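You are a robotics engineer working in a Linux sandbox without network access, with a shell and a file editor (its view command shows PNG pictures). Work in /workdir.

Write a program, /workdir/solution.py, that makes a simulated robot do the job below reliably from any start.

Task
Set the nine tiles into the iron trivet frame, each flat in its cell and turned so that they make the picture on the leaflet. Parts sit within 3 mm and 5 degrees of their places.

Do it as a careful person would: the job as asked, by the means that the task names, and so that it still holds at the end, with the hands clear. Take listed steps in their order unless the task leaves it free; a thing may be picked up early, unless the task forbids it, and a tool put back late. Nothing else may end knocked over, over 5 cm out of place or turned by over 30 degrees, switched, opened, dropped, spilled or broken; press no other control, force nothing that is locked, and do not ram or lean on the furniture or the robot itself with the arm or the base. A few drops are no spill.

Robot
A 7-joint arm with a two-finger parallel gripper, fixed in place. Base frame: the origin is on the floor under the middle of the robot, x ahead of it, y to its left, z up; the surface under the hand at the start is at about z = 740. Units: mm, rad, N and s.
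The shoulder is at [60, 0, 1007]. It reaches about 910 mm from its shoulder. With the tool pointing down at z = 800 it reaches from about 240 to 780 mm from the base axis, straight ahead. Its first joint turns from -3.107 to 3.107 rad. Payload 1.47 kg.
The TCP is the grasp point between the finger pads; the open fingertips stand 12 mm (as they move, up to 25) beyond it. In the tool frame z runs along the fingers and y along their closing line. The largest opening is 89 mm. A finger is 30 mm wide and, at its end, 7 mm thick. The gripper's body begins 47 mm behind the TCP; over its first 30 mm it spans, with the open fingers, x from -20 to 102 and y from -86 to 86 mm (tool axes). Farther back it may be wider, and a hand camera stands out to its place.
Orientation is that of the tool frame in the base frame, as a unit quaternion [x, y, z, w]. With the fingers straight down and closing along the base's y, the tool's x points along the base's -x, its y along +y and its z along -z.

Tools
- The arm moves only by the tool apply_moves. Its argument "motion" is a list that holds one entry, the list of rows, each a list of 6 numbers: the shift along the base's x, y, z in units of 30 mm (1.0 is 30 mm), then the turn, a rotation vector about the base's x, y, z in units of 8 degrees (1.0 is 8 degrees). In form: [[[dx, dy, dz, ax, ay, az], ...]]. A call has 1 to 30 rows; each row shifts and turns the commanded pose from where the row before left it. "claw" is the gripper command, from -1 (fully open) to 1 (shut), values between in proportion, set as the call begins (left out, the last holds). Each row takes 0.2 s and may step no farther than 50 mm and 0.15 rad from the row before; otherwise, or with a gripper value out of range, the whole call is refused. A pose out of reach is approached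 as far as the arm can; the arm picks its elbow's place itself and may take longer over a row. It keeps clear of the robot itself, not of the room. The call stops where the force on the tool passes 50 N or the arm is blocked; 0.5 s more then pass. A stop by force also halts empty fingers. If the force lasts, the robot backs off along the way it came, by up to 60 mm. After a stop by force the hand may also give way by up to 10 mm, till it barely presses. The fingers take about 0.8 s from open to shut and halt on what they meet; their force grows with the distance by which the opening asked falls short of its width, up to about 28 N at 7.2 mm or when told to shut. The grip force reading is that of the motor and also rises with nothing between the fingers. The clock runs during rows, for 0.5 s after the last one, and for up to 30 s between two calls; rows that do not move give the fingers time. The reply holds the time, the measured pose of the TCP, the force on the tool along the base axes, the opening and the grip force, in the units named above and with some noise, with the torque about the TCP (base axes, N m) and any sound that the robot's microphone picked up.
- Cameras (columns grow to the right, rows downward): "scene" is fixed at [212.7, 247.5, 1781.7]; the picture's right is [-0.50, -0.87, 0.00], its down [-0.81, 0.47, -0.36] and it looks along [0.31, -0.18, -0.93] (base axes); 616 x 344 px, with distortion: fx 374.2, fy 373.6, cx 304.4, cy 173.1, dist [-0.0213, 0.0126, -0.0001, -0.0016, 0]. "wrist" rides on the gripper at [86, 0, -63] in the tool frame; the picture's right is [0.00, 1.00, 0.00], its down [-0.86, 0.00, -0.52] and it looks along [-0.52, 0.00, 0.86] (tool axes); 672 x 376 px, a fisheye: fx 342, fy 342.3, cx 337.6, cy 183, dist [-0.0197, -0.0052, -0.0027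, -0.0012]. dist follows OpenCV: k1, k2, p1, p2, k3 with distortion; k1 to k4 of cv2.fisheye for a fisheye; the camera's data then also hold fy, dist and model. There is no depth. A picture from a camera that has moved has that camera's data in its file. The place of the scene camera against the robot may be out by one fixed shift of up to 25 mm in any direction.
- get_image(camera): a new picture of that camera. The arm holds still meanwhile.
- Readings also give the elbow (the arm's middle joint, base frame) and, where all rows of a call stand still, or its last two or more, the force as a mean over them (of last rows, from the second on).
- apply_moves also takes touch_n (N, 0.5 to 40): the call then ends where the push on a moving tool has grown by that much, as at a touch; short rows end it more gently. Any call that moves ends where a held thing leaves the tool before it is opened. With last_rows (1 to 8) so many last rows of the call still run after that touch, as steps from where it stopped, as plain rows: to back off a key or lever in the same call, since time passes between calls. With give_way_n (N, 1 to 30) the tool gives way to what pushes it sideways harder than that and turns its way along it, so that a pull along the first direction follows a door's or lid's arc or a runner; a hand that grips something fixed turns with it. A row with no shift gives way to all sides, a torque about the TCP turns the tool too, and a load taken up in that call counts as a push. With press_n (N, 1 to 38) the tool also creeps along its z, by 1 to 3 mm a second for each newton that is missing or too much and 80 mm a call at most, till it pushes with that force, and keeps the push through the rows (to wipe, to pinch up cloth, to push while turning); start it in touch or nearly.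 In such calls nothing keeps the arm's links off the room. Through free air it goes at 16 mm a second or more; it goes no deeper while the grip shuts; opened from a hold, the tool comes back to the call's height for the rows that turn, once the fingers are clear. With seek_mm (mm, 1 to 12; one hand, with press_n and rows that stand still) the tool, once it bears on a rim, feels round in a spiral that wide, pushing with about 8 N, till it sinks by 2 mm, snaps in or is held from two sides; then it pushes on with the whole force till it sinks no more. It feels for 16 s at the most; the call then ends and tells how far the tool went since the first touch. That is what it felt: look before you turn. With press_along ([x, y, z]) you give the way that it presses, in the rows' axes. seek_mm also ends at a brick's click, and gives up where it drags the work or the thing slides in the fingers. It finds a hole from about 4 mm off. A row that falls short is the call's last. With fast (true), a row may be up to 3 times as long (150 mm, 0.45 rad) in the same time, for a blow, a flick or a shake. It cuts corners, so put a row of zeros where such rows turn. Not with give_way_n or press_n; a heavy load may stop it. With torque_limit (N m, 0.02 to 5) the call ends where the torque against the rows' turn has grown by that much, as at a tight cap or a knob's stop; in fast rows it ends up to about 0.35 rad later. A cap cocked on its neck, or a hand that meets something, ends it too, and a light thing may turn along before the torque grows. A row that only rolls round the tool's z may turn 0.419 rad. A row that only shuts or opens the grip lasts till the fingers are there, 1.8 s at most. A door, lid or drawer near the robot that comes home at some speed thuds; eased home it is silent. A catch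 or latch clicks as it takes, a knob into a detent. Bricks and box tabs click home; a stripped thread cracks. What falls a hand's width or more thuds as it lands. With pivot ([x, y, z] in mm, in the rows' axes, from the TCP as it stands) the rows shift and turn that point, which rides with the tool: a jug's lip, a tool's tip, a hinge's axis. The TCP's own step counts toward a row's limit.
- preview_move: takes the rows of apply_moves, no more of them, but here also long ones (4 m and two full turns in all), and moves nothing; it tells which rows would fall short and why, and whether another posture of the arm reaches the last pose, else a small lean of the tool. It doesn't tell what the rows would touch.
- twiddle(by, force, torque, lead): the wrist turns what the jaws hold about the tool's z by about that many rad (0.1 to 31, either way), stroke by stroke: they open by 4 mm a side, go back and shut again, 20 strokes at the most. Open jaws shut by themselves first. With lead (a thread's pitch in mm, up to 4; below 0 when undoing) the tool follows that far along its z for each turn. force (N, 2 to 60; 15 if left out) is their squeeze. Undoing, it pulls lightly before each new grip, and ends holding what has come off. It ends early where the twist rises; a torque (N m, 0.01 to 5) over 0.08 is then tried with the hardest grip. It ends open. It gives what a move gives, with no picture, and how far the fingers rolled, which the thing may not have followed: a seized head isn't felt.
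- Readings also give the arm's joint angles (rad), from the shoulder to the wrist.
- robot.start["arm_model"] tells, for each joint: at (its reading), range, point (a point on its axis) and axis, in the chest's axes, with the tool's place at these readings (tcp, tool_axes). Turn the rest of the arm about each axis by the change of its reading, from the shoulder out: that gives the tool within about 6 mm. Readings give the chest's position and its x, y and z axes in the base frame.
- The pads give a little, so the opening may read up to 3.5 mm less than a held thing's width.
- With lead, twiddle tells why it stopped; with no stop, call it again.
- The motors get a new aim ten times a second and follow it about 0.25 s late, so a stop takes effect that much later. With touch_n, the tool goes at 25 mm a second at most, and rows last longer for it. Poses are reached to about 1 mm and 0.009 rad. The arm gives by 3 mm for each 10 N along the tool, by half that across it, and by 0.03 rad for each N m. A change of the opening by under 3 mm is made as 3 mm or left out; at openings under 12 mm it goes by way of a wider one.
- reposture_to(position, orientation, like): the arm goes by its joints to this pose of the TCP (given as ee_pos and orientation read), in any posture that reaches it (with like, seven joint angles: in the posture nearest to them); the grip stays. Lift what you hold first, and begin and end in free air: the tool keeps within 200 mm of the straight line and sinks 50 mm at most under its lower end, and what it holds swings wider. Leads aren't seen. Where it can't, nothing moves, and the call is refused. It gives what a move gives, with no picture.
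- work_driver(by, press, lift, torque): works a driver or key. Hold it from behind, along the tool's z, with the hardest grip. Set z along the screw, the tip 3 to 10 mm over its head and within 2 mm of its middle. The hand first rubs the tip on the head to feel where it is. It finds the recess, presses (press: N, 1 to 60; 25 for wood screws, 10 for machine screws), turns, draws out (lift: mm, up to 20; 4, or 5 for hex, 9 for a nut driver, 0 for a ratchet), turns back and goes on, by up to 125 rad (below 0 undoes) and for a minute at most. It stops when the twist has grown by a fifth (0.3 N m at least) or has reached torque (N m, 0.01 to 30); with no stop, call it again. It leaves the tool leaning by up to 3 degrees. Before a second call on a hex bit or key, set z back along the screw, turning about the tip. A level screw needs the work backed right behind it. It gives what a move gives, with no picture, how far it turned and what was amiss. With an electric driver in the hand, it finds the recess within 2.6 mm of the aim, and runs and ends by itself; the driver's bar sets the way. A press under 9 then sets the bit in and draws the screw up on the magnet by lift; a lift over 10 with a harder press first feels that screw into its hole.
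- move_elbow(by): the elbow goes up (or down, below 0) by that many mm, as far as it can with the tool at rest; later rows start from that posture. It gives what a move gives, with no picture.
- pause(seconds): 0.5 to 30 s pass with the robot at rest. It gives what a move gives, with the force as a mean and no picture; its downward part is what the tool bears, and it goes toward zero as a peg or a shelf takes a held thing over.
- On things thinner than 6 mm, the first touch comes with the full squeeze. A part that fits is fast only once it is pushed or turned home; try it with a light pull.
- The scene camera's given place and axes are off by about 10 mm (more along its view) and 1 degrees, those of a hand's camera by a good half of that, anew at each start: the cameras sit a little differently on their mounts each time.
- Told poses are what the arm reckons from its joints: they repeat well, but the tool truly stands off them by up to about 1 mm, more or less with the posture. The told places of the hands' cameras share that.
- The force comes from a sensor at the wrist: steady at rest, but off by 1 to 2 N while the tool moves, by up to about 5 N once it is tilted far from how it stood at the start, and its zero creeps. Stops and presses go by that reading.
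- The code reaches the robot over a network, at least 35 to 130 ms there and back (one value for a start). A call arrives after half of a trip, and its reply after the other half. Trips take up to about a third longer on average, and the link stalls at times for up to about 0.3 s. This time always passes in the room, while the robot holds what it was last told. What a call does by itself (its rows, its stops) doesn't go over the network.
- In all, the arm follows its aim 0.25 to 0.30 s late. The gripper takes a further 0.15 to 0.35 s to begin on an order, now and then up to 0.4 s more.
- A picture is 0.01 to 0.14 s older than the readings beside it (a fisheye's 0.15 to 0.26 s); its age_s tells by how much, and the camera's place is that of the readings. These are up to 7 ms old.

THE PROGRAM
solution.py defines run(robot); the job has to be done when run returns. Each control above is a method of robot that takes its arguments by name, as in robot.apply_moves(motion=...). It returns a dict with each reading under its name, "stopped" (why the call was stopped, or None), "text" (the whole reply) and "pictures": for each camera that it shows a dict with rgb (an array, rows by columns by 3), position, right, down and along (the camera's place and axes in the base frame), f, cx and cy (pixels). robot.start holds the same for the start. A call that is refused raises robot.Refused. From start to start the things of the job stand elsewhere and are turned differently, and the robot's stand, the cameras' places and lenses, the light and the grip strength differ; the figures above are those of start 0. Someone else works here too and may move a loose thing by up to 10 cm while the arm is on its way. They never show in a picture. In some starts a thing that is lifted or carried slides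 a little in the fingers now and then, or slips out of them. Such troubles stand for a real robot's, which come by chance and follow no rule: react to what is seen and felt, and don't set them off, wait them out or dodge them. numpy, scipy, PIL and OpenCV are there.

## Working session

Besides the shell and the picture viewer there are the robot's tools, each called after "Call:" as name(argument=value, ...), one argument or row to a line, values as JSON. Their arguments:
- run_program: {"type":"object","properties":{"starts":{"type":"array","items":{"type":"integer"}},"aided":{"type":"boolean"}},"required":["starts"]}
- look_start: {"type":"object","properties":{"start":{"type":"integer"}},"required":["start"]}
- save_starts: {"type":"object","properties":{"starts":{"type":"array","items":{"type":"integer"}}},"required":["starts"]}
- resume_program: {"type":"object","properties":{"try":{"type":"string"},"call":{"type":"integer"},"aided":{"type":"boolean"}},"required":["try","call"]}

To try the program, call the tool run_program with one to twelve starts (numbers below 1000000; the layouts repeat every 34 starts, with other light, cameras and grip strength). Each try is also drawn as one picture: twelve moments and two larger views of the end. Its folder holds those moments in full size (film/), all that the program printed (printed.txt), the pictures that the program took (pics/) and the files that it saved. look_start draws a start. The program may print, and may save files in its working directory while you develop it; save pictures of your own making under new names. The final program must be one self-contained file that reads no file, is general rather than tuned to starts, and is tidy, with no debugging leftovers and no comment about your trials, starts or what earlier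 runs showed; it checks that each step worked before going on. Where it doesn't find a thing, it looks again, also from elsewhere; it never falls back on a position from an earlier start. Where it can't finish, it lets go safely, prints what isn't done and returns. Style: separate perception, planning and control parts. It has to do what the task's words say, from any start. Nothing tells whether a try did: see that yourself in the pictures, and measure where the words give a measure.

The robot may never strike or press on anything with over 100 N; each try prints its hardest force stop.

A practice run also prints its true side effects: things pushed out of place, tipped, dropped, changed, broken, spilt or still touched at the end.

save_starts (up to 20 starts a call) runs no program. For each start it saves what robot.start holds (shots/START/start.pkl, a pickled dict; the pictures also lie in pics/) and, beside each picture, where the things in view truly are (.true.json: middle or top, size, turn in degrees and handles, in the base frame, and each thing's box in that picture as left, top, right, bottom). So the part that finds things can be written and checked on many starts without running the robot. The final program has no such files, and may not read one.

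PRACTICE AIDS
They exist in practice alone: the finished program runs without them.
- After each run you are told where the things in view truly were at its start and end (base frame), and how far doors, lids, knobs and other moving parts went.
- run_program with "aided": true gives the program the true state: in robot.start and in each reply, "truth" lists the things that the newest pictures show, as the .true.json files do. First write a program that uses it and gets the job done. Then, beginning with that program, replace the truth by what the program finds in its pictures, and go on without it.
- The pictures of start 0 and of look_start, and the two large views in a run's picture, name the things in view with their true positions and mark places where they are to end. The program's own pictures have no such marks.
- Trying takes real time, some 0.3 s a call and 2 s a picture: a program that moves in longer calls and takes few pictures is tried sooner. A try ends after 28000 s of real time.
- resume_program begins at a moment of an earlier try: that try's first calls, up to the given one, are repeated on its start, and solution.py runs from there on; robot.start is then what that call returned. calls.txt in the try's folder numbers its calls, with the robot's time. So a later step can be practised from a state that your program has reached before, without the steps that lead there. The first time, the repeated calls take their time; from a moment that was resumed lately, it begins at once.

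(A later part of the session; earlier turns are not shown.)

Call:
run_program(
  starts=[0],
)

```text
start 0: the program ran to its end; ended at 22 s after 34 calls; force stops 0; side effects: none; picture: runs/004_start0/film.png
truly, at the start (base frame, mm): sunflower tile middle [711.0, 350.0, 745.0], turned 1.0 degrees; petal tile middle [372.0, -362.0, 745.0], turned -162.0 degrees; petal tile middle [393.0, 111.0, 745.0], turned -125.0 degrees; petal tile middle [571.0, -461.0, 745.0], turned -89.0 degrees; petal tile middle [542.0, 303.0, 745.0], turned -133.0 degrees; leaf tile middle [564.0, 160.0, 745.0], turned 106.0 degrees; leaf tile middle [529.0, -188.0, 745.0], turned 54.0 degrees; leaf tile middle [501.0, -356.0, 745.0], turned -67.0 degrees; leaf tile middle [642.0, -390.0, 745.0], turned -85.0 degrees; iron trivet frame middle [555.0, 0.0, 751.0], turned -90.0 degrees; leaflet middle [813.0, -125.0, 873.0], turned -90.0 degrees
truly, at the end (base frame, mm): sunflower tile middle [711.0, 350.0, 745.0], turned 1.0 degrees; petal tile middle [372.0, -362.0, 745.0], turned -162.0 degrees; petal tile middle [571.0, -461.0, 745.0], turned -89.0 degrees; petal tile middle [542.0, 303.0, 745.0], turned -133.0 degrees; leaf tile middle [564.0, 160.0, 745.0], turned 106.0 degrees; leaf tile middle [529.0, -188.0, 745.0], turned 54.0 degrees; leaf tile middle [501.0, -356.0, 745.0], turned -67.0 degrees; leaf tile middle [642.0, -390.0, 745.0], turned -85.0 degrees; iron trivet frame middle [555.0, 0.0, 751.0], turned -90.0 degrees; leaflet middle [813.0, -125.0, 873.0], turned -90.0 degrees
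555 -20 860] err [-35.9 -98.5  39.1] [0.0014 0.0014 0.5236] q [-2.325, -1.796, 1.063, 2.007, 1.571, 2.124, 3.058] None F [0.0, 0.0, 0.0] t 7.3 []
go [555 -20 810] err [-35.8 -98.4  89.2] [0.0014 0.0014 0.5236] q [-2.325, -1.794, 1.063, 2.007, 1.571, 2.124, 3.058] None F [0.0, 0.0, 0.1] t 8.2 []
go [555   0 785] err [ -35.8 -118.4  114.1] [0.0014 0.0014 0.5236] q [-2.325, -1.794, 1.063, 2.007, 1.571, 2.124, 3.058] None F [-0.1, 0.0, 0.1] t 9.0 []
go [555 -50 800] err [-35.8 -68.4  99.1] [-0.4248 -0.1128  0.5154] q [-2.325, -1.794, 1.063, 2.007, 1.571, 2.124, 3.058] None F [0.0, 0.1, 0.1] t 9.8 []
go [555  60 800] err [ -35.8 -178.4   99.1] [0.3425 0.0928 0.518 ] q [-2.325, -1.794, 1.063, 2.007, 1.571, 2.124, 3.058] None F [0.0, 0.0, 0.1] t 10.7 []
go [ 529 -215  830] err [-9.8 96.6 69.1] [0.0014 0.0014 0.5236] q [-2.325, -1.794, 1.063, 2.007, 1.571, 2.124, 3.058] None F [0.0, 0.0, 0.1] t 11.5 []
go [ 529 -215  790] err [ -9.8  96.6 109.1] [0.0014 0.0014 0.5236] q [-2.325, -1.794, 1.063, 2.007, 1.571, 2.124, 3.058] None F [0.1, 0.1, 0.2] t 12.5 []
go [ 372 -390  830] err [ 0.9 -1.1  0.5] [-0.0028  0.     -0.0028] q [-2.88, -1.625, 1.361, 1.983, 1.538, 1.782, 2.998] None F [0.3, -0.4, 0.1] t 14.8 []
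go [ 372 -390  790] err [-0.2  0.5 -0.5] [ 0.0028 -0.     -0.0028] q [-2.859, -1.676, 1.438, 2.009, 1.611, 1.737, 2.998] None F [0.1, 0.3, -0.2] t 15.6 []
go [500   0 900] err [-108.  -329.4  -94.4] [0.0014 0.0042 0.0113] q [-2.662, -1.616, 1.431, 2.119, 1.532, 1.716, 3.06] None F [0.4, 0.1, 0.1] t 16.6 []
go [680 320 830] err [-288.7 -648.7  -24.1] [0.0038 0.0016 0.7967] q [-2.665, -1.646, 1.415, 2.122, 1.55, 1.744, 3.06] None F [0.1, -0.2, 0.1] t 17.5 []
go [680 320 790] err [-287.6 -646.6   15.8] [0.0038 0.0016 0.7967] q [-2.658, -1.644, 1.417, 2.124, 1.548, 1.744, 3.063] None F [0.0, 0.0, 0.1] t 18.3 []
go [550 100 950] err [-156.6 -422.5 -144.5] [0.0028 0.0028 0.0198] q [-2.646, -1.644, 1.417, 2.131, 1.548, 1.744, 3.06] None F [0.0, 0.0, -0.1] t 19.2 []
go [ 550 -100  950] err [ 1.  -0.4  1. ] [-0.0054  0.0036 -0.0001] q [-1.963, -1.67, 1.138, 2.244, 1.593, 1.592, 2.625] None F [0.2, 0.3, 0.4] t 21.5 []
{'stopped': None, 'text': 'would fall short: row 1 (row 1: joint 7 at its end (1 is at the shoulder); short by 114.0 mm and 0.0 rad; no clear posture reaches the last pose from here)', 'would fall short': 'row 1 (row 1: joint 7 at its end (1 is at the shoulder); short by 114.0 mm and 0.0 rad; no clear posture reaches the last pose from here)', 'pictures': {}}
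```

```bash
cd /workdir; ls runs/004_start0 runs/004_start0/*/ | head -40; head -40 runs/004_start0/printed.txt; head -5 runs/004_start0/calls.txt
```

```text
runs/004_start0:
calls.txt
film
film.png
log.pkl
pics
printed.txt
solution.py

runs/004_start0/film/:
00_0s.png
01_0s.png
02_6s.png
03_6s.png
04_11s.png
05_11s.png
06_17s.png
07_17s.png
08_19s.png
09_19s.png
10_22s.png
11_22s.png

runs/004_start0/pics/:
000_scene.json
000_scene.png
000_wrist.json
000_wrist.png
002_wrist.json
002_wrist.png
005_wrist.json
005_wrist.png
007_wrist.json
007_wrist.png
009_wrist.json
009_wrist.png
011_wrist.json
011_wrist.png
013_wrist.json
013_wrist.png
go [ 450 -200  950] err [0.7 0.1 0.1] [ 0.      0.     -0.0022] q [-2.058, -0.693, 1.342, 2.136, 0.709, 1.276, 2.642] None F [-0.2, -0.1, 0.1] t 3.2 []
t: 3.2
ee_pos: [450.7, -199.9, 950.1]
orientation: [0.26, 0.966, 0.0, 0.0]
ft_force: [-0.2, -0.1, 0.1]
moment: [0.03, -0.02, 0.0]
opening: 88.8
finger_force: 0.1
joint angles: [-2.058, -0.693, 1.342, 2.136, 0.709, 1.276, 2.642]
elbow: [189.2, 134.1, 1239.9]
joints allow a turn about the tool's z of: [0.698, -6.109]
chest position: [0.1, 0.0, 1006.9]
chest axes: [[1.0, 0.0, 0.0], [0.0, 1.0, 0.0], [0.0, 0.0, 1.0]]
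['stopped', 'text', 't', 'ee_pos', 'orientation', 'ft_force', 'moment', 'opening', 'finger_force', 'joint angles', 'elbow', "joints allow a turn about the tool's z of", 'chest position', 'chest axes', 'pictures']
taken
['stopped', 'text', 'taken', 'pictures']
go [ 520 -120  900] err [-0.9 -0.4  0.6] [ 0.0065  0.0032 -0.0018] q [-2.264, -1.651, 1.157, 2.002, 1.468, 1.986, 3.061] None F [0.1, 0.0, 0.0] t 5.7 []
go [555 -20 860] err [-35.9 -98.5  39.1] [0.0014 0.0014 0.5236] q [-2.325, -1.796, 1.063, 2.007, 1.571, 2.124, 3.058] None F [0.0, 0.0, 0.0] t 7.3 []
go [555 -20 810] err [-35.8 -98.4  89.2] [0.0014 0.0014 0.5236] q [-2.325, -1.794, 1.063, 2.007, 1.571, 2.124, 3.058] None F [0.0, 0.0, 0.1] t 8.2 []
go [555   0 785] err [ -35.8 -118.4  114.1] [0.0014 0.0014 0.5236] q [-2.325, -1.794, 1.063, 2.007, 1.571, 2.124, 3.058] None F [-0.1, 0.0, 0.1] t 9.0 []
go [555 -50 800] err [-35.8 -68.4  99.1] [-0.4248 -0.1128  0.5154] q [-2.325, -1.794, 1.063, 2.007, 1.571, 2.124, 3.058] None F [0.0, 0.1, 0.1] t 9.8 []
go [555  60 800] err [ -35.8 -178.4   99.1] [0.3425 0.0928 0.518 ] q [-2.325, -1.794, 1.063, 2.007, 1.571, 2.124, 3.058] None F [0.0, 0.0, 0.1] t 10.7 []
go [ 529 -215  830] err [-9.8 96.6 69.1] [0.0014 0.0014 0.5236] q [-2.325, -1.794, 1.063, 2.007, 1.571, 2.124, 3.058] None F [0.0, 0.0, 0.1] t 11.5 []
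go [ 529 -215  790] err [ -9.8  96.6 109.1] [0.0014 0.0014 0.5236] q [-2.325, -1.794, 1.063, 2.007, 1.571, 2.124, 3.058] None F [0.1, 0.1, 0.2] t 12.5 []
go [ 372 -390  830] err [ 0.9 -1.1  0.5] [-0.0028  0.     -0.0028] q [-2.88, -1.625, 1.361, 1.983, 1.538, 1.782, 2.998] None F [0.3, -0.4, 0.1] t 14.8 []
go [ 372 -390  790] err [-0.2  0.5 -0.5] [ 0.0028 -0.     -0.0028] q [-2.859, -1.676, 1.438, 2.009, 1.611, 1.737, 2.998] None F [0.1, 0.3, -0.2] t 15.6 []
go [500   0 900] err [-108.  -329.4  -94.4] [0.0014 0.0042 0.0113] q [-2.662, -1.616, 1.431, 2.119, 1.532, 1.716, 3.06] None F [0.4, 0.1, 0.1] t 16.6 []
go [680 320 830] err [-288.7 -648.7  -24.1] [0.0038 0.0016 0.7967] q [-2.665, -1.646, 1.415, 2.122, 1.55, 1.744, 3.06] None F [0.1, -0.2, 0.1] t 17.5 []
go [680 320 790] err [-287.6 -646.6   15.8] [0.0038 0.0016 0.7967] q [-2.658, -1.644, 1.417, 2.124, 1.548, 1.744, 3.063] None F [0.0, 0.0, 0.1] t 18.3 []
go [550 100 950] err [-156.6 -422.5 -144.5] [0.0028 0.0028 0.0198] q [-2.646, -1.644, 1.417, 2.131, 1.548, 1.744, 3.06] None F [0.0, 0.0, -0.1] t 19.2 []
go [ 550 -100  950] err [ 1.  -0.4  1. ] [-0.0054  0.0036 -0.0001] q [-1.963, -1.67, 1.138, 2.244, 1.593, 1.592, 2.625] None F [0.2, 0.3, 0.4] t 21.5 []
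{'stopped': None, 'text': 'would fall short: row 1 (row 1: joint 7 at its end (1 is at the shoulder); short by 114.0 mm and 0.0 rad; no clear posture reaches the last pose from here)', 'would fall short': 'row 1 (row 1: joint 7 at its end (1 is at the shoulder); short by 114.0 mm and 0.0 rad; no clear posture reaches the last pose from here)', 'pictures': {}}
1 3.2 s apply_moves
2 3.3 s get_image
3 5.7 s apply_moves
4 5.7 s get_image
5 7.3 s apply_moves
```

```bash
cd /workdir; cat > dev/kin0.py <<'E'
import pickle,numpy as np
from scipy.spatial.transform import Rotation as Rot
np.set_printoptions(precision=3,suppress=True,linewidth=150)
for s in [0,2,5,13]:
    d=pickle.load(open(f'shots/{s}/start.pkl','rb'));m=d['arm_model']
    P=np.array(m['point'],float);Ax=np.array(m['axis'],float);tcp=np.array(m['tcp'],float);R=np.array(m['tool_axes']).T
    for i in range(7):
        r=Rot.from_rotvec(-m['at'][i]*Ax[i]/np.linalg.norm(Ax[i])).as_matrix()
        P[i+1:]=(P[i+1:]-P[i])@r.T+P[i];Ax[i+1:]=Ax[i+1:]@r.T;tcp=r@(tcp-P[i])+P[i];R=r@R
    print(np.hstack([P,Ax]),tcp,R.ravel())
E
python3 dev/kin0.py | head -16
```

```text
[[ 60.      0.      0.      0.      0.      1.   ]
 [ 60.      0.      0.     -0.      1.      0.   ]
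 [ 59.982   0.013 293.02   -0.      0.      1.   ]
 [112.461  -0.013 293.007   0.      1.     -0.   ]
 [ 34.903   0.007 635.565  -0.      0.      1.   ]
 [ 34.903   0.007 635.565   0.      1.     -0.   ]
 [-41.02    0.036 732.53   -0.      0.      1.   ]] [-40.989   0.014 882.33 ] [-1. -0. -0.  0. -1.  0. -0.  0.  1.]
[[ 60.      0.      0.      0.      0.      1.   ]
 [ 60.      0.      0.      0.      1.      0.   ]
 [ 59.984  -0.021 292.998  -0.      0.      1.   ]
 [112.516  -0.055 292.997   0.      1.      0.   ]
 [ 35.019  -0.015 635.483  -0.     -0.      1.   ]
 [ 35.019  -0.015 635.483   0.      1.      0.   ]
 [-40.949   0.045 732.477  -0.     -0.      1.   ]] [-40.988   0.089 882.277] [-1. -0. -0.  0. -1. -0. -0. -0.  1.]
[[ 60.      0.      0.      0.      0.      1.   ]
 [ 60.      0.      0.      0.      1.      0.   ]
```

```bash
cd /workdir; cat > dev/explib.py <<'E'
import numpy as np, pickle, time
from scipy.spatial.transform import Rotation as Rot
from scipy.optimize import least_squares
d=np.radians
PT=np.array([[60,0,0],[60,0,0],[60,0,293],[112.5,0,293],[35,0,635.5],[35,0,635.5],[-41,0,732.5]],float)+[0,0,1007]
AX=np.array([[0,0,1],[0,1,0]]*3+[[0,0,1]],float)
def fk(q):
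    p=np.array([-41,0,882.3+1007]);R=np.diag([-1.,-1,1])
    for i in range(6,-1,-1):
        r=Rot.from_rotvec(q[i]*AX[i]).as_matrix();p=r@(p-PT[i])+PT[i];R=r@R
    return p,R
def ik(p,R):
    b=np.arctan2(p[1],p[0]-60);psi=np.arctan2(R[1,0],R[0,0])
    q0=np.array([b,.4,0,1.6,0,1.1,(b-psi+np.pi)%(2*np.pi)-np.pi])
    def f(q):
        a,B=fk(q);return np.r_[a-p,200*Rot.from_matrix(B@R.T).as_rotvec(),q[2]]
    return least_squares(f,q0).x
def Rtool(psi, lean=0.0):
    R=np.array([[np.cos(psi),np.sin(psi),0],[np.sin(psi),-np.cos(psi),0],[0,0,-1.]])
    return R@Rot.from_rotvec([0,lean,0]).as_matrix()
class A:
    def __init__(s,robot):
        s.r=robot; s.last=robot.start; s.log=[]
    def pose(s):
        return np.array(s.last['ee_pos'],float),Rot.from_quat(s.last['orientation']).as_matrix()
    def rep(s,tag,p,R):
        p1,R1=s.pose()
        print(tag,np.round(p,1),'err',np.round(p1-p,2),np.round(Rot.from_matrix(R1@R.T).as_rotvec(),4),'q',s.last['joint angles'],s.last['stopped'],'F',s.last['ft_force'],'o',s.last['opening'],s.last['finger_force'],'t',s.last['t'])
    def go(s,p,R,step=45,astep=.14,hold=0,**kw):
        p0,R0=s.pose(); dp=np.array(p,float)-p0; rv=Rot.from_matrix(R@R0.T).as_rotvec()
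        n=max(1,int(np.ceil(max(np.linalg.norm(dp)/step,np.linalg.norm(rv)/astep))))
        row=list(dp/n/30)+list(np.degrees(rv)/n/8)
        s.last=s.r.apply_moves(motion=[[row]*n+[[0]*6]*hold],**kw)
        s.rep('go',p,R)
        return s.last
    def claw(s,c,n=5):
        s.last=s.r.apply_moves(motion=[[[0]*6]*n],claw=c); s.rep('claw %.2f'%c,*s.pose())
    def jump(s,p,R):
        q=ik(np.array(p,float),R)
        s.last=s.r.reposture_to(position=list(map(float,p)),orientation=list(Rot.from_matrix(R).as_quat()),like=list(q))
        print('like',q.round(2));s.rep('jump',p,R)
    def pic(s,cam='wrist'):
        r=s.r.get_image(camera=cam); s.log.append(dict(pic=dict(r['pictures'][cam]),read={k:v for k,v in s.last.items() if k not in('pictures','arm_model')}))
        return r
    def save(s):
        pickle.dump(s.log,open('log.pkl','wb'))
E
cat dev/explib.py > solution.py; cat >> solution.py <<'E'
def run(robot):
    a=A(robot)
    a.jump([450,-100,1000],Rtool(d(90)))
    a.go([520,-120,900],Rtool(d(90)));a.pic()
    a.go([555,-20,860],Rtool(d(90)));a.pic()
    a.go([555,-20,810],Rtool(d(90)));a.pic()
    a.go([555,0,785],Rtool(d(90)));a.pic()
    a.go([555,-50,800],Rtool(d(90),d(25)));a.pic()
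    a.go([555,60,800],Rtool(d(90),d(-20)));a.pic()
    a.go([529,-188,830],Rtool(d(90)));a.pic()
    a.go([529,-188,790],Rtool(d(90)));a.pic()
    a.go([372,-362,830],Rtool(d(18)));a.pic()
    a.go([372,-362,790],Rtool(d(18)));a.pic()
    a.go([500,0,900],Rtool(d(45)));a.pic()
    a.go([650,330,830],Rtool(d(0)));a.pic()
    a.go([680,340,800],Rtool(d(0),d(15)));a.pic()
    a.go([450,0,1000],Rtool(d(0)));a.pic();a.pic('scene')
    a.go([400,-50,790],Rtool(d(0)))
    for c in [-1,-.6,-.4,-.25,-.12,0.3,1]:
        a.claw(c)
        a.go([400,-50,772],Rtool(d(0)))
        a.go([400,-50,745],Rtool(d(0)),step=1,touch_n=3)
        print(a.last['text'][:150].replace('\n',' | '))
        a.go([400,-50,790],Rtool(d(0)))
        if c in(-.25,-.12,1):a.pic()
    a.save()
E
```

```text
(no output)
```

Call:
run_program(
  starts=[0],
)

```text
start 0: the program ran to its end; ended at 79 s after 62 calls; force stops 0; side effects: none; picture: runs/005_start0/film.png
truly, at the start (base frame, mm): sunflower tile middle [711.0, 350.0, 745.0], turned 1.0 degrees; petal tile middle [372.0, -362.0, 745.0], turned -162.0 degrees; petal tile middle [393.0, 111.0, 745.0], turned -125.0 degrees; petal tile middle [571.0, -461.0, 745.0], turned -89.0 degrees; petal tile middle [542.0, 303.0, 745.0], turned -133.0 degrees; leaf tile middle [564.0, 160.0, 745.0], turned 106.0 degrees; leaf tile middle [529.0, -188.0, 745.0], turned 54.0 degrees; leaf tile middle [501.0, -356.0, 745.0], turned -67.0 degrees; leaf tile middle [642.0, -390.0, 745.0], turned -85.0 degrees; iron trivet frame middle [555.0, 0.0, 751.0], turned -90.0 degrees; leaflet middle [813.0, -125.0, 873.0], turned -90.0 degrees
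truly, at the end (base frame, mm): sunflower tile middle [711.0, 350.0, 745.0], turned 1.0 degrees; petal tile middle [372.0, -362.0, 745.0], turned -162.0 degrees; petal tile middle [393.0, 111.0, 745.0], turned -125.0 degrees; petal tile middle [571.0, -461.0, 745.0], turned -89.0 degrees; petal tile middle [542.0, 303.0, 745.0], turned -133.0 degrees; leaf tile middle [564.0, 160.0, 745.0], turned 106.0 degrees; leaf tile middle [529.0, -188.0, 745.0], turned 54.0 degrees; leaf tile middle [501.0, -356.0, 745.0], turned -67.0 degrees; leaf tile middle [642.0, -390.0, 745.0], turned -85.0 degrees; iron trivet frame middle [555.0, 0.0, 751.0], turned -90.0 degrees; leaflet middle [813.0, -125.0, 873.0], turned -90.0 degrees
0.0, -0.3, 0.3] o 49.9 0.1 t 63.3
go [400 -50 745] err [-0.1  0.5 18.2] [ 0.004 -0.002  0.   ] q [0.066, 0.045, -0.208, 2.707, 0.033, 0.389, -0.171] stopped in row 11: the force on the tool changed by as much as was asked; the commanded pose now lies on the row's line, as far along as the tool got F [-0.1, 0.3, 0.6] o 49.9 0.0 t 66.0
t: 66.0 | ee_pos: [399.9, -49.5, 763.2] | orientation: [1.0, 0.0, 0.001, -0.002] | ft_force: [-0.1, 0.3, 0.6] | moment: [-0.03, -0.02, 0.01] | opening: 49.9 | fin
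go [400 -50 790] err [-0.7 -0.4  0.2] [-0.006 -0.002 -0.002] q [0.061, -0.056, -0.211, 2.704, -0.033, 0.489, -0.119] None F [0.0, 0.1, 0.1] o 49.9 0.0 t 66.8
claw 0.30 [399.5 -50.4 790.2] err [0. 0. 0.] [0. 0. 0.] q [0.061, -0.054, -0.211, 2.704, -0.033, 0.49, -0.119] None F [0.1, 0.1, 0.1] o 30.8 0.1 t 69.1
go [400 -50 772] err [ 0.8  0.  -0.9] [0.006 0.002 0.008] q [0.065, 0.019, -0.209, 2.7, 0.028, 0.426, -0.178] None F [0.1, -0.3, 0.1] o 30.8 0.0 t 69.8
go [400 -50 745] err [ 1.1  0.1 20.4] [0.006 0.002 0.008] q [0.065, 0.042, -0.208, 2.7, 0.04, 0.401, -0.185] stopped in row 9: the force on the tool changed by as much as was asked; the commanded pose now lies on the row's line, as far along as the tool got F [0.0, 0.1, 0.6] o 30.8 0.1 t 72.2
t: 72.2 | ee_pos: [401.1, -49.9, 765.4] | orientation: [1.0, 0.004, -0.001, -0.003] | ft_force: [0.0, 0.1, 0.6] | moment: [0.02, 0.02, 0.01] | opening: 30.8 | fin
go [400 -50 790] err [-1.  -0.1 -0.3] [-0.006 -0.002 -0.002] q [0.065, -0.054, -0.215, 2.707, -0.035, 0.485, -0.117] None F [0.3, -0.3, -0.1] o 30.8 0.0 t 73.0
claw 1.00 [399.3 -50.1 789.7] err [0. 0. 0.] [0. 0. 0.] q [0.063, -0.052, -0.213, 2.705, -0.033, 0.487, -0.113] None F [0.1, -0.2, 0.1] o 0.0 22.6 t 75.2
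go [400 -50 772] err [ 0.4  0.4 -0.2] [0.    0.006 0.002] q [0.068, 0.017, -0.211, 2.7, 0.007, 0.431, -0.15] None F [0.3, -0.2, 0.0] o 0.0 22.4 t 76.0
go [400 -50 745] err [ 0.4  0.  19.7] [0.    0.006 0.002] q [0.068, 0.044, -0.209, 2.7, 0.021, 0.403, -0.161] stopped in row 9: the force on the tool changed by as much as was asked; the commanded pose now lies on the row's line, as far along as the tool got F [0.1, -0.1, 0.4] o 0.0 21.8 t 78.3
t: 78.3 | ee_pos: [400.4, -50.0, 764.7] | orientation: [1.0, 0.001, -0.003, 0.0] | ft_force: [0.1, -0.1, 0.4] | moment: [0.02, 0.0, 0.0] | opening: 0.0 | finger_f
go [400 -50 790] err [-0.7 -0.1 -0.5] [ 0.004 -0.008  0.002] q [0.063, -0.054, -0.215, 2.709, -0.017, 0.48, -0.138] None F [0.2, -0.1, 0.2] o 0.0 22.7 t 79.1
```

```bash
cd /workdir; cut -c1-260 runs/005_start0/printed.txt | grep -v '^t:' | sed 's/stopped in row.*got/TOUCH/' | awk 'NR<=18 || /TOUCH/ || /claw/'; cat > dev/sheet.py <<'E'
import sys,pickle,numpy as np,cv2
L=pickle.load(open(sys.argv[1]+'/log.pkl','rb'))
idx=[int(x) for x in sys.argv[2].split(',')]; nc=int(sys.argv[3]); sc=float(sys.argv[4]) if len(sys.argv)>4 else 1
ims=[]
for i in idx:
    im=np.zeros((376,672,3),np.uint8); r=L[i]['pic']['rgb'][...,::-1]; im[:r.shape[0],:r.shape[1]]=r
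    im=cv2.resize(im,None,fx=sc,fy=sc,interpolation=cv2.INTER_CUBIC)
    cv2.putText(im,str(i),(5,20),0,.7,(0,255,255),2); ims.append(im)
while len(ims)%nc: ims.append(ims[0]*0)
cv2.imwrite('/workdir/dev/a.png',np.vstack([np.hstack(ims[i:i+nc]) for i in range(0,len(ims),nc)]))
E
python3 dev/sheet.py runs/005_start0 0,1,2,3,4,5,6,7,9,10,12,13 3
```

```text
like [-0.25 -0.24 -0.    2.2   0.    1.18 -1.82]
jump [ 450 -100 1000] err [ 0.  -0.1  0.1] [ 0.0028  0.0028 -0.0028] q [-0.218, -0.241, -0.031, 2.197, -0.005, 1.189, -1.817] None F [0.0, 0.0, 0.1] o 88.8 0.1 t 5.8
go [ 520 -120  900] err [0.2 0.5 0.3] [-0.     -0.0028 -0.0014] q [-0.215, 0.094, -0.04, 2.129, 0.005, 0.915, -1.827] None F [0.3, -0.2, 0.4] o 88.8 0.1 t 7.0
go [555 -20 860] err [ 0.2  0.4 -0.1] [-0.0028  0.      0.0028] q [-0.087, 0.22, 0.049, 2.094, -0.017, 0.827, -1.6] None F [0.2, -0.1, 0.2] o 88.8 0.1 t 8.2
go [555 -20 810] err [-0.2 -0.6 -0.4] [0.     0.     0.0057] q [-0.141, 0.314, 0.103, 2.133, -0.051, 0.696, -1.58] None F [0.2, 0.0, 0.0] o 88.8 0.1 t 9.2
go [555   0 785] err [ 0.2 -1.2  1. ] [-0.0014 -0.0014 -0.0057] q [-0.106, 0.365, 0.106, 2.142, -0.066, 0.637, -1.518] None F [0.3, -0.2, -0.4] o 88.8 0.0 t 10.1
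go [555 -50 800] err [-1.   3.  -0.5] [0.0012 0.0032 0.0051] q [-0.503, 0.431, 0.271, 2.03, 0.414, 0.857, -2.121] None F [0.0, -0.1, 0.3] o 88.8 0.0 t 11.5
go [555  60 800] err [ 0.8 -1.8  0. ] [-0.0005 -0.0058 -0.0004] q [0.208, 0.4, 0.031, 2.039, -0.482, 0.843, -0.984] None F [0.1, 0.1, -0.1] o 88.8 0.0 t 13.7
go [ 529 -188  830] err [-0.8 -0.2 -0.2] [ 0.0028 -0.     -0.0014] q [-0.382, 0.298, -0.002, 2.082, 0.005, 0.761, -1.957] None F [0.1, 0.3, -0.1] o 88.8 0.1 t 15.7
go [ 529 -188  790] err [0.8 0.  0. ] [ 0.0028 -0.      0.    ] q [-0.382, 0.384, 0.002, 2.094, 0.003, 0.665, -1.955] None F [0.3, -0.1, 0.5] o 88.8 0.1 t 16.6
go [ 372 -362  830] err [-0.5  0.6 -0.5] [-0.002  -0.0003  0.001 ] q [-0.541, 0.234, -0.323, 2.194, 0.11, 0.728, -1.255] None F [-0.1, 0.0, 0.0] o 88.8 0.1 t 19.0
go [ 372 -362  790] err [ 0.5 -0.7  0.7] [-0.0009  0.0059  0.0033] q [-0.555, 0.326, -0.304, 2.201, 0.154, 0.635, -1.286] None F [0.0, 0.0, 0.0] o 88.8 0.1 t 19.8
go [500   0 900] err [ 0.3 -0.5 -1.9] [-0.0018 -0.0008 -0.0077] q [-0.061, -0.01, 0.061, 2.264, 0.0, 0.888, -0.778] None F [0.0, 0.2, 0.3] o 88.8 0.2 t 23.1
go [650 330 830] err [0.2 0.6 0.5] [ 0.004 -0.006  0.006] q [0.447, 0.866, 0.103, 1.161, -0.089, 1.112, 0.546] None F [0.1, 0.2, 0.2] o 88.8 0.1 t 26.3
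go [680 340 800] err [ 0.7 -0.2  1.6] [-0.0037  0.0071 -0.0025] q [0.524, 0.857, 0.012, 1.326, -0.206, 0.75, 0.67] None F [0.4, -0.5, 0.7] o 88.8 0.0 t 27.3
go [ 450    0 1000] err [-2.2 -0.1 -1.4] [ 0.006 -0.01   0.004] q [0.12, -0.304, -0.112, 2.26, -0.028, 1.175, 0.021] None F [-0.1, -0.1, 0.2] o 88.8 0.0 t 30.2
go [400 -50 790] err [ 0.6  0.3 -0.2] [-0.004  0.006 -0.008] q [0.058, -0.047, -0.204, 2.695, -0.03, 0.497, -0.112] None F [0.0, 0.2, 0.3] o 88.8 0.0 t 31.9
claw -1.00 [400.7 -49.4 790.2] err [0. 0. 0.] [0. 0. 0.] q [0.058, -0.049, -0.204, 2.697, -0.031, 0.496, -0.11] None F [0.1, 0.0, 0.2] o 88.8 0.1 t 33.4
claw -0.60 [399.5 -50.6 789.8] err [0. 0. 0.] [0. 0. 0.] q [0.058, -0.051, -0.208, 2.7, -0.03, 0.496, -0.126] None F [0.2, 0.0, -0.2] o 70.8 0.0 t 41.8
claw -0.40 [400.2 -50.1 789.8] err [0. 0. 0.] [0. 0. 0.] q [0.063, -0.049, -0.213, 2.698, -0.03, 0.492, -0.122] None F [0.1, 0.1, -0.1] o 62.1 0.1 t 49.4
claw -0.25 [400.  -49.5 789.6] err [0. 0. 0.] [0. 0. 0.] q [0.063, -0.049, -0.211, 2.7, -0.03, 0.492, -0.119] None F [0.1, 0.0, 0.0] o 55.9 0.1 t 55.9
claw -0.12 [400.4 -50.3 790. ] err [0. 0. 0.] [0. 0. 0.] q [0.063, -0.047, -0.211, 2.697, -0.03, 0.494, -0.122] None F [0.2, -0.1, 0.2] o 49.9 0.1 t 62.5
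claw 0.30 [399.5 -50.4 790.2] err [0. 0. 0.] [0. 0. 0.] q [0.061, -0.054, -0.211, 2.704, -0.033, 0.49, -0.119] None F [0.1, 0.1, 0.1] o 30.8 0.1 t 69.1
go [400 -50 745] err [ 1.1  0.1 20.4] [0.006 0.002 0.008] q [0.065, 0.042, -0.208, 2.7, 0.04, 0.401, -0.185] TOUCH F 
claw 1.00 [399.3 -50.1 789.7] err [0. 0. 0.] [0. 0. 0.] q [0.063, -0.052, -0.213, 2.705, -0.033, 0.487, -0.113] None F [0.1, -0.2, 0.1] o 0.0 22.6 t 75.2
go [400 -50 745] err [ 0.4  0.  19.7] [0.    0.006 0.002] q [0.068, 0.044, -0.209, 2.7, 0.021, 0.403, -0.161] TOUCH F
```

View /workdir/dev/a.png

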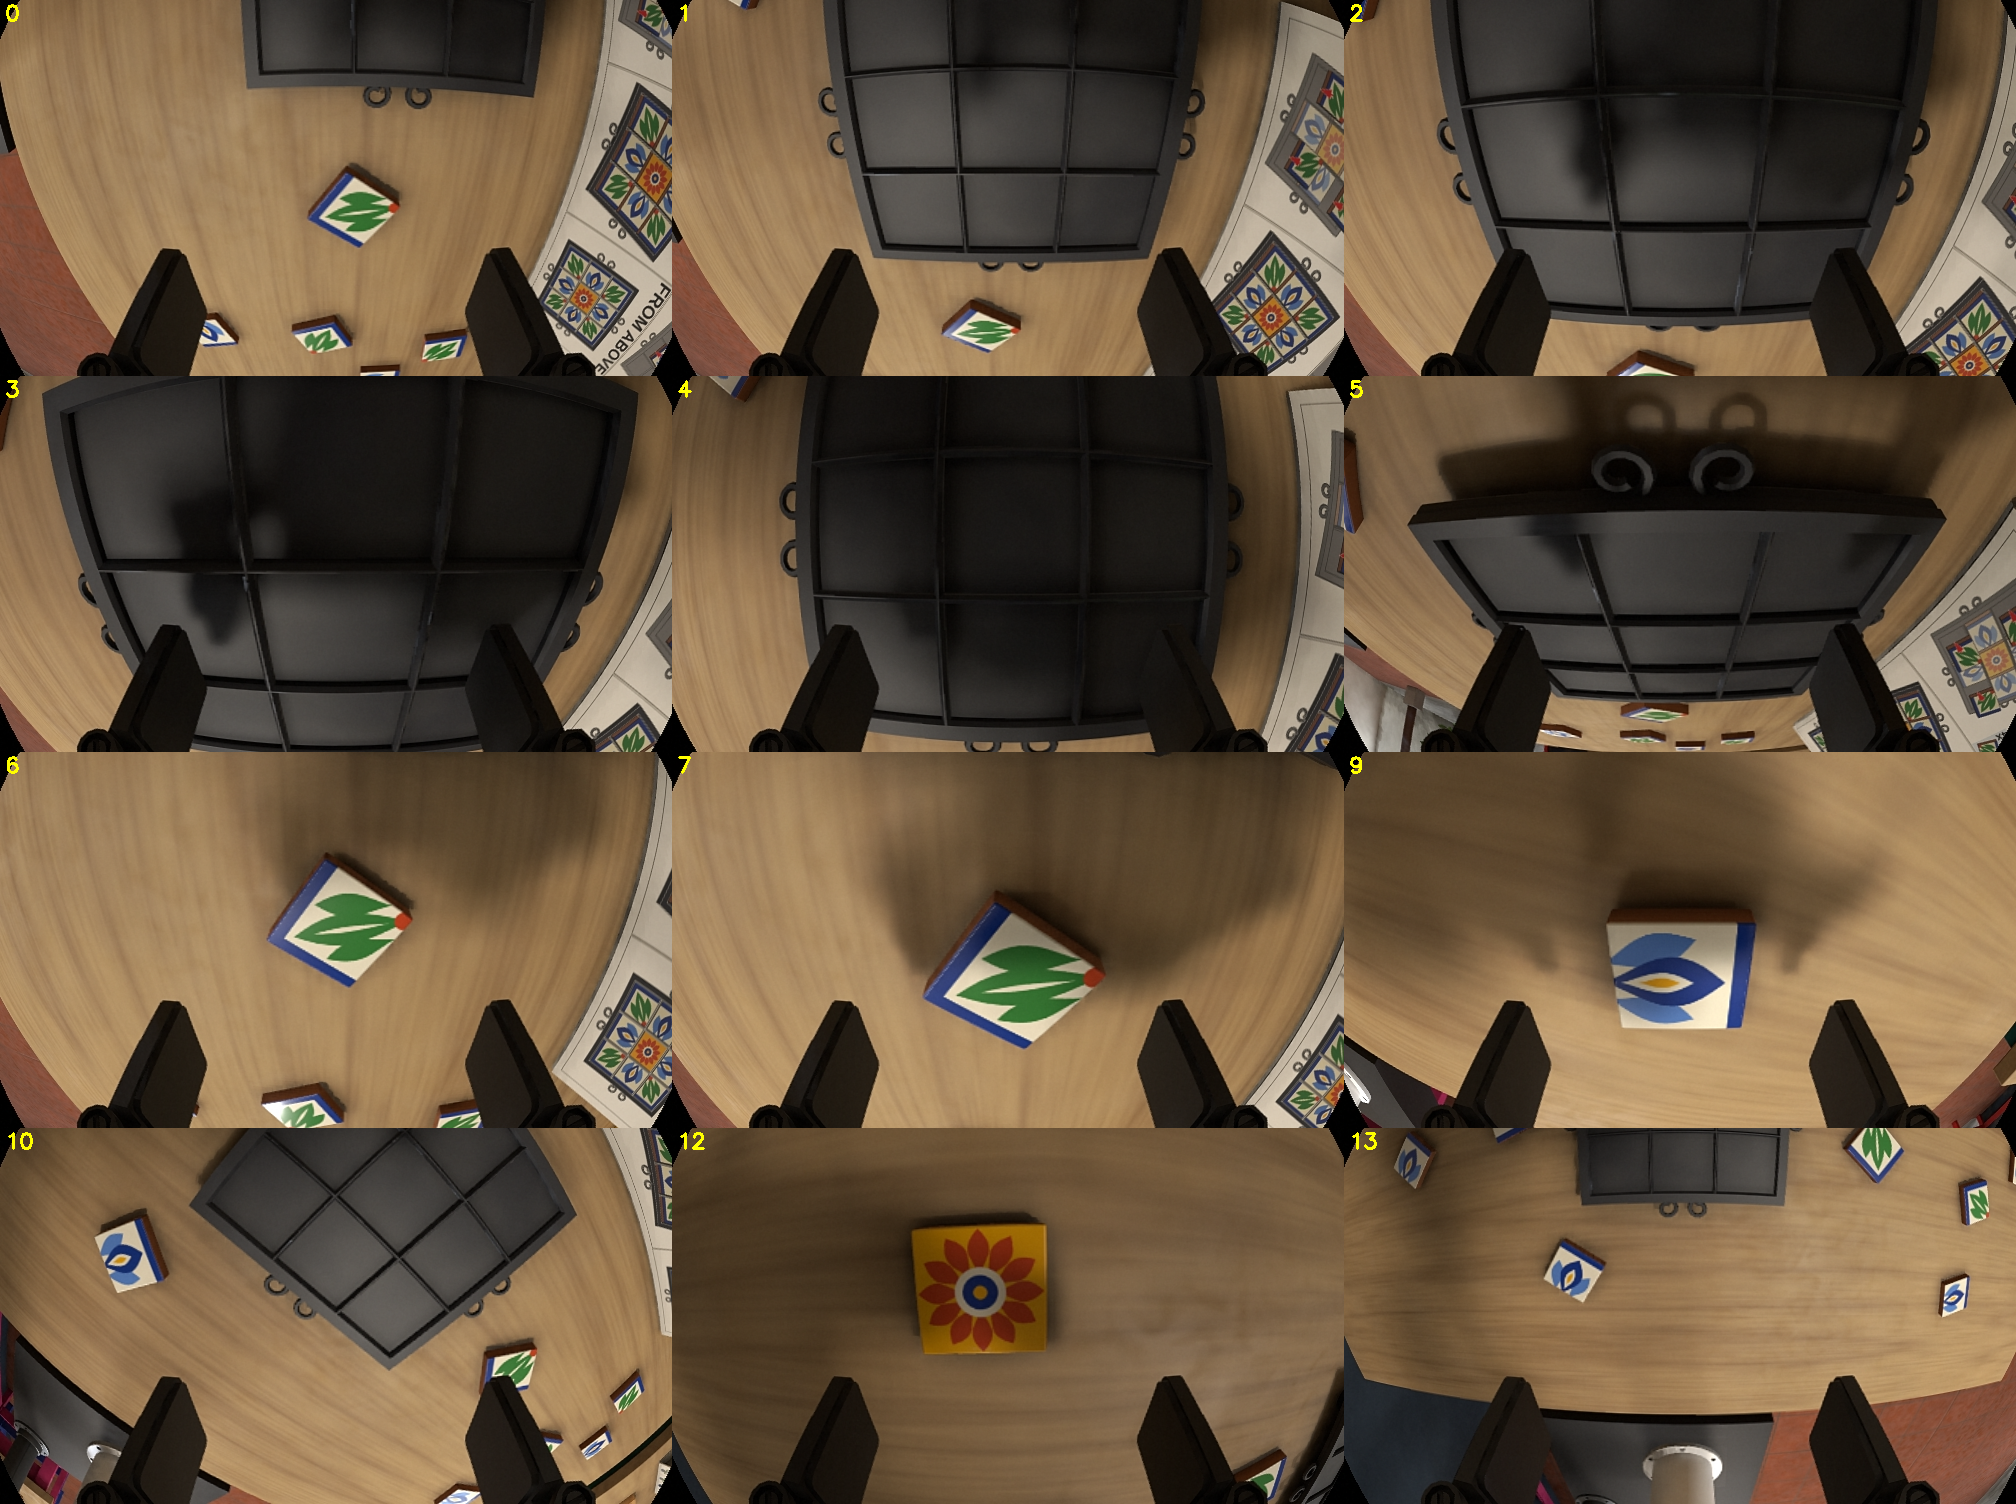

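```bash
cd /workdir; grep -E '^t:' runs/005_start0/printed.txt | cut -c1-140; grep '745\]' runs/005_start0/printed.txt | cut -c1-70;python3 - <<'E'
import pickle,numpy as np,cv2
L=pickle.load(open('runs/005_start0/log.pkl','rb'))
ims=[]
for i in [3,5]:
    im=L[i]['pic']['rgb'][...,::-1].astype(np.float32)/255
    im=np.clip(im*2.2,0,1)**.6
    ims.append(cv2.resize((im*255).astype(np.uint8),None,fx=2.5,fy=2.5,interpolation=cv2.INTER_CUBIC))
cv2.imwrite('dev/a.png',np.vstack([ims[0],ims[1][100:]]))
print({k:v for k,v in L[3]['pic'].items() if k!='rgb'})
E
```

```text
t: 39.1 | ee_pos: [400.3, -50.6, 752.7] | orientation: [1.0, 0.001, 0.002, 0.0] | ft_force: [0.1, 0.0, 0.2] | moment: [0.01, 0.02, 0.0] | op
t: 46.2 | ee_pos: [400.4, -49.4, 759.1] | orientation: [1.0, 0.0, 0.001, -0.002] | ft_force: [0.0, 0.3, 0.9] | moment: [-0.02, 0.04, -0.01] 
t: 53.2 | ee_pos: [399.6, -49.9, 761.3] | orientation: [1.0, 0.0, 0.001, -0.002] | ft_force: [0.1, 0.0, 0.2] | moment: [0.01, 0.02, 0.0] | o
t: 59.7 | ee_pos: [399.7, -50.4, 762.3] | orientation: [1.0, -0.001, 0.001, -0.002] | ft_force: [0.2, 0.2, 0.7] | moment: [-0.02, 0.01, 0.0]
t: 66.0 | ee_pos: [399.9, -49.5, 763.2] | orientation: [1.0, 0.0, 0.001, -0.002] | ft_force: [-0.1, 0.3, 0.6] | moment: [-0.03, -0.02, 0.01]
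t: 72.2 | ee_pos: [401.1, -49.9, 765.4] | orientation: [1.0, 0.004, -0.001, -0.003] | ft_force: [0.0, 0.1, 0.6] | moment: [0.02, 0.02, 0.01]
t: 78.3 | ee_pos: [400.4, -50.0, 764.7] | orientation: [1.0, 0.001, -0.003, 0.0] | ft_force: [0.1, -0.1, 0.4] | moment: [0.02, 0.0, 0.0] | o
go [400 -50 745] err [ 0.3 -0.6  7.7] [ 0.    -0.004  0.002] q [0.058,
go [400 -50 745] err [ 0.4  0.6 14.1] [ 0.004 -0.002  0.   ] q [0.063,
go [400 -50 745] err [-0.4  0.1 16.3] [ 0.004 -0.002  0.   ] q [0.063,
go [400 -50 745] err [-0.3 -0.4 17.3] [ 0.004 -0.002 -0.002] q [0.065,
go [400 -50 745] err [-0.1  0.5 18.2] [ 0.004 -0.002  0.   ] q [0.066,
go [400 -50 745] err [ 1.1  0.1 20.4] [0.006 0.002 0.008] q [0.065, 0.
go [400 -50 745] err [ 0.4  0.  19.7] [0.    0.006 0.002] q [0.068, 0.
{'position': array([555.7,  86.9, 848.4]), 'right': array([ 1.0e+00, -3.9e-03, -1.0e-04]), 'down': array([-0.0033, -0.8554,  0.5181]), 'along': array([-0.0021, -0.5181, -0.8554]), 'f': 342.0, 'cx': 337.6, 'cy': 183.0, 'fy': 342.3, 'dist': array([-0.0197, -0.0052, -0.0027, -0.0012]), 'model': 'fisheye', 'age_s': 0.222}
```

View /workdir/dev/a.png

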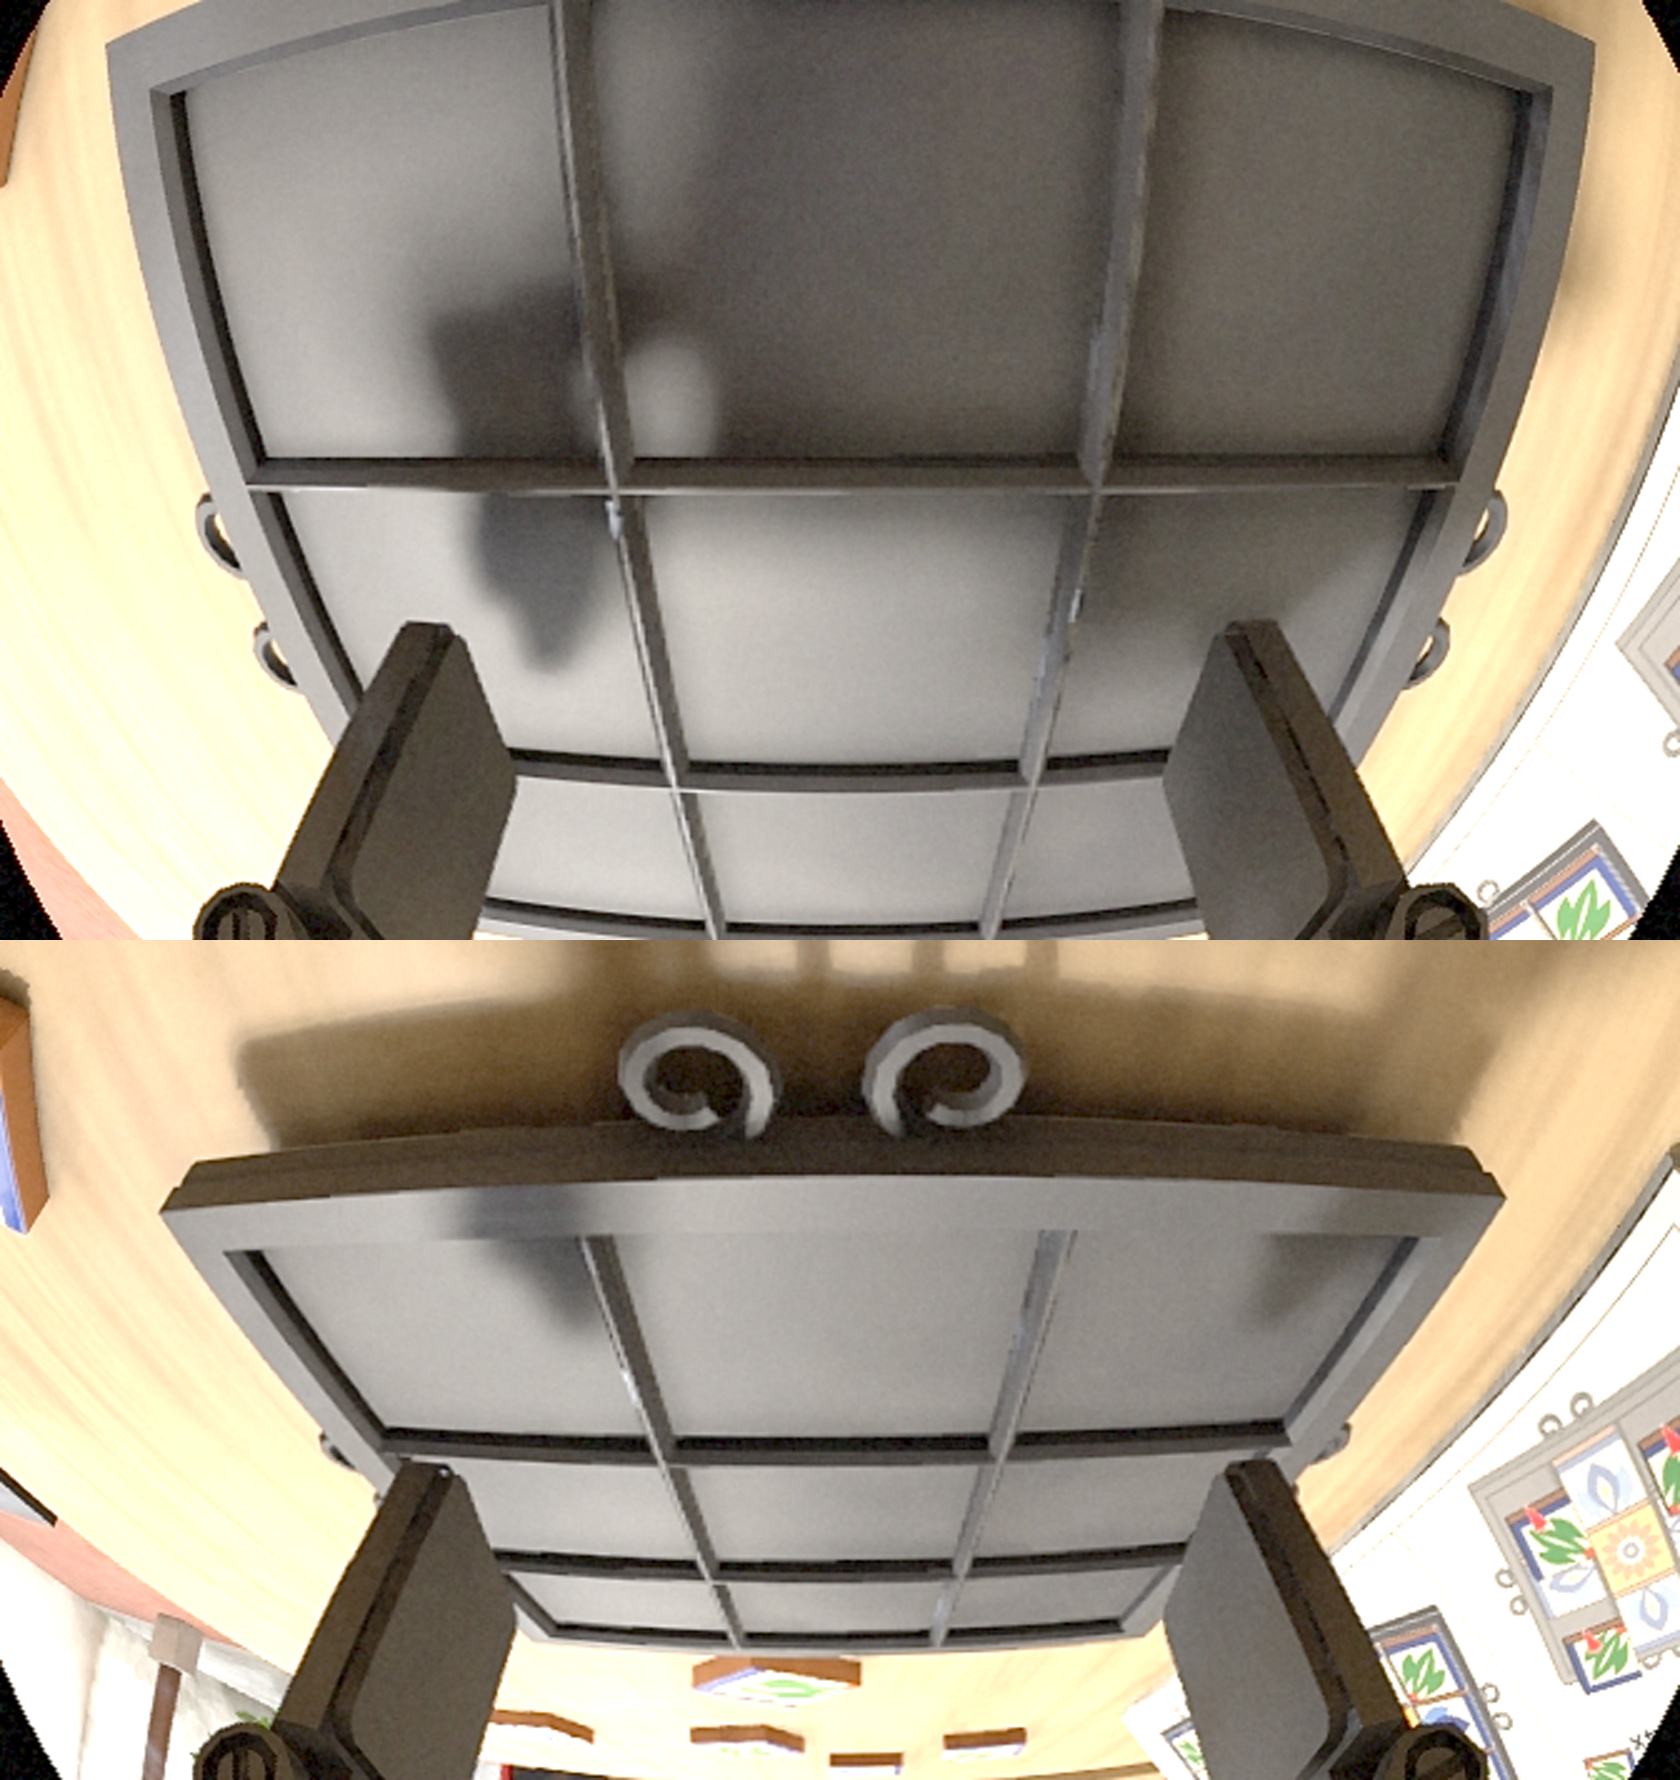

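```bash
cd /workdir; cat dev/explib.py > solution.py; cat >> solution.py <<'E'
def front(a,xy,psi,h=85,z=751):
    R=Rtool(psi,d(31.1)); cam=np.array([xy[0],xy[1],z+h])
    a.go(cam-R@np.array([86,0,-63]),R,hold=2); a.pic()
def touch(a,p,R,z):
    a.go(p,R); a.go([p[0],p[1],z],R,step=1,touch_n=3); print('TOUCH',a.last['ee_pos']); a.go(p,R)
def run(robot):
    a=A(robot)
    a.jump([450,-100,900],Rtool(d(-30)))
    front(a,[529,-188],d(-36),80)
    front(a,[529,-188],d(-36),110)
    front(a,[372,-362],d(-72),80)
    front(a,[372,-362],d(-72),110)
    a.go([480,0,900],Rtool(d(0)))
    front(a,[555,0],d(0),170,763)
    a.go([555,0,900],Rtool(d(90)))
    front(a,[555,0],d(90),170,763)
    front(a,[711,350],d(1),80)
    front(a,[711,350],d(1),110)
    a.go([555,0,850],Rtool(d(0)),claw=1)
    a.claw(1)
    R=Rtool(0)
    touch(a,[555,0,795],R,770)
    touch(a,[555,27,795],R,770)
    touch(a,[555,87,795],R,770)
    a.go([555,160,795],R)
    a.go([480,200,795],R)
    touch(a,[480,200,775],R,755)
    a.go([450,150,820],R,claw=-.5)
    R=Rtool(d(55))
    a.go([393,111,800],R); a.pic()
    a.go([393,111,770],R,hold=1); a.pic()
    a.go([393,111,770],R,claw=1,hold=5); a.pic()
    a.go([393,111,815],R,hold=1); a.pic()
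    R=Rtool(0)
    a.go([555,0,815],R,hold=1); a.pic()
    a.go([555,0,797],R,hold=1); a.pic()
    a.go([555,0,778],R,step=1,touch_n=3); a.pic()
    a.claw(-.35); a.pic()
    a.go([555,0,830],R); a.pic()
    a.save()
E
```

```text
(no output)
```

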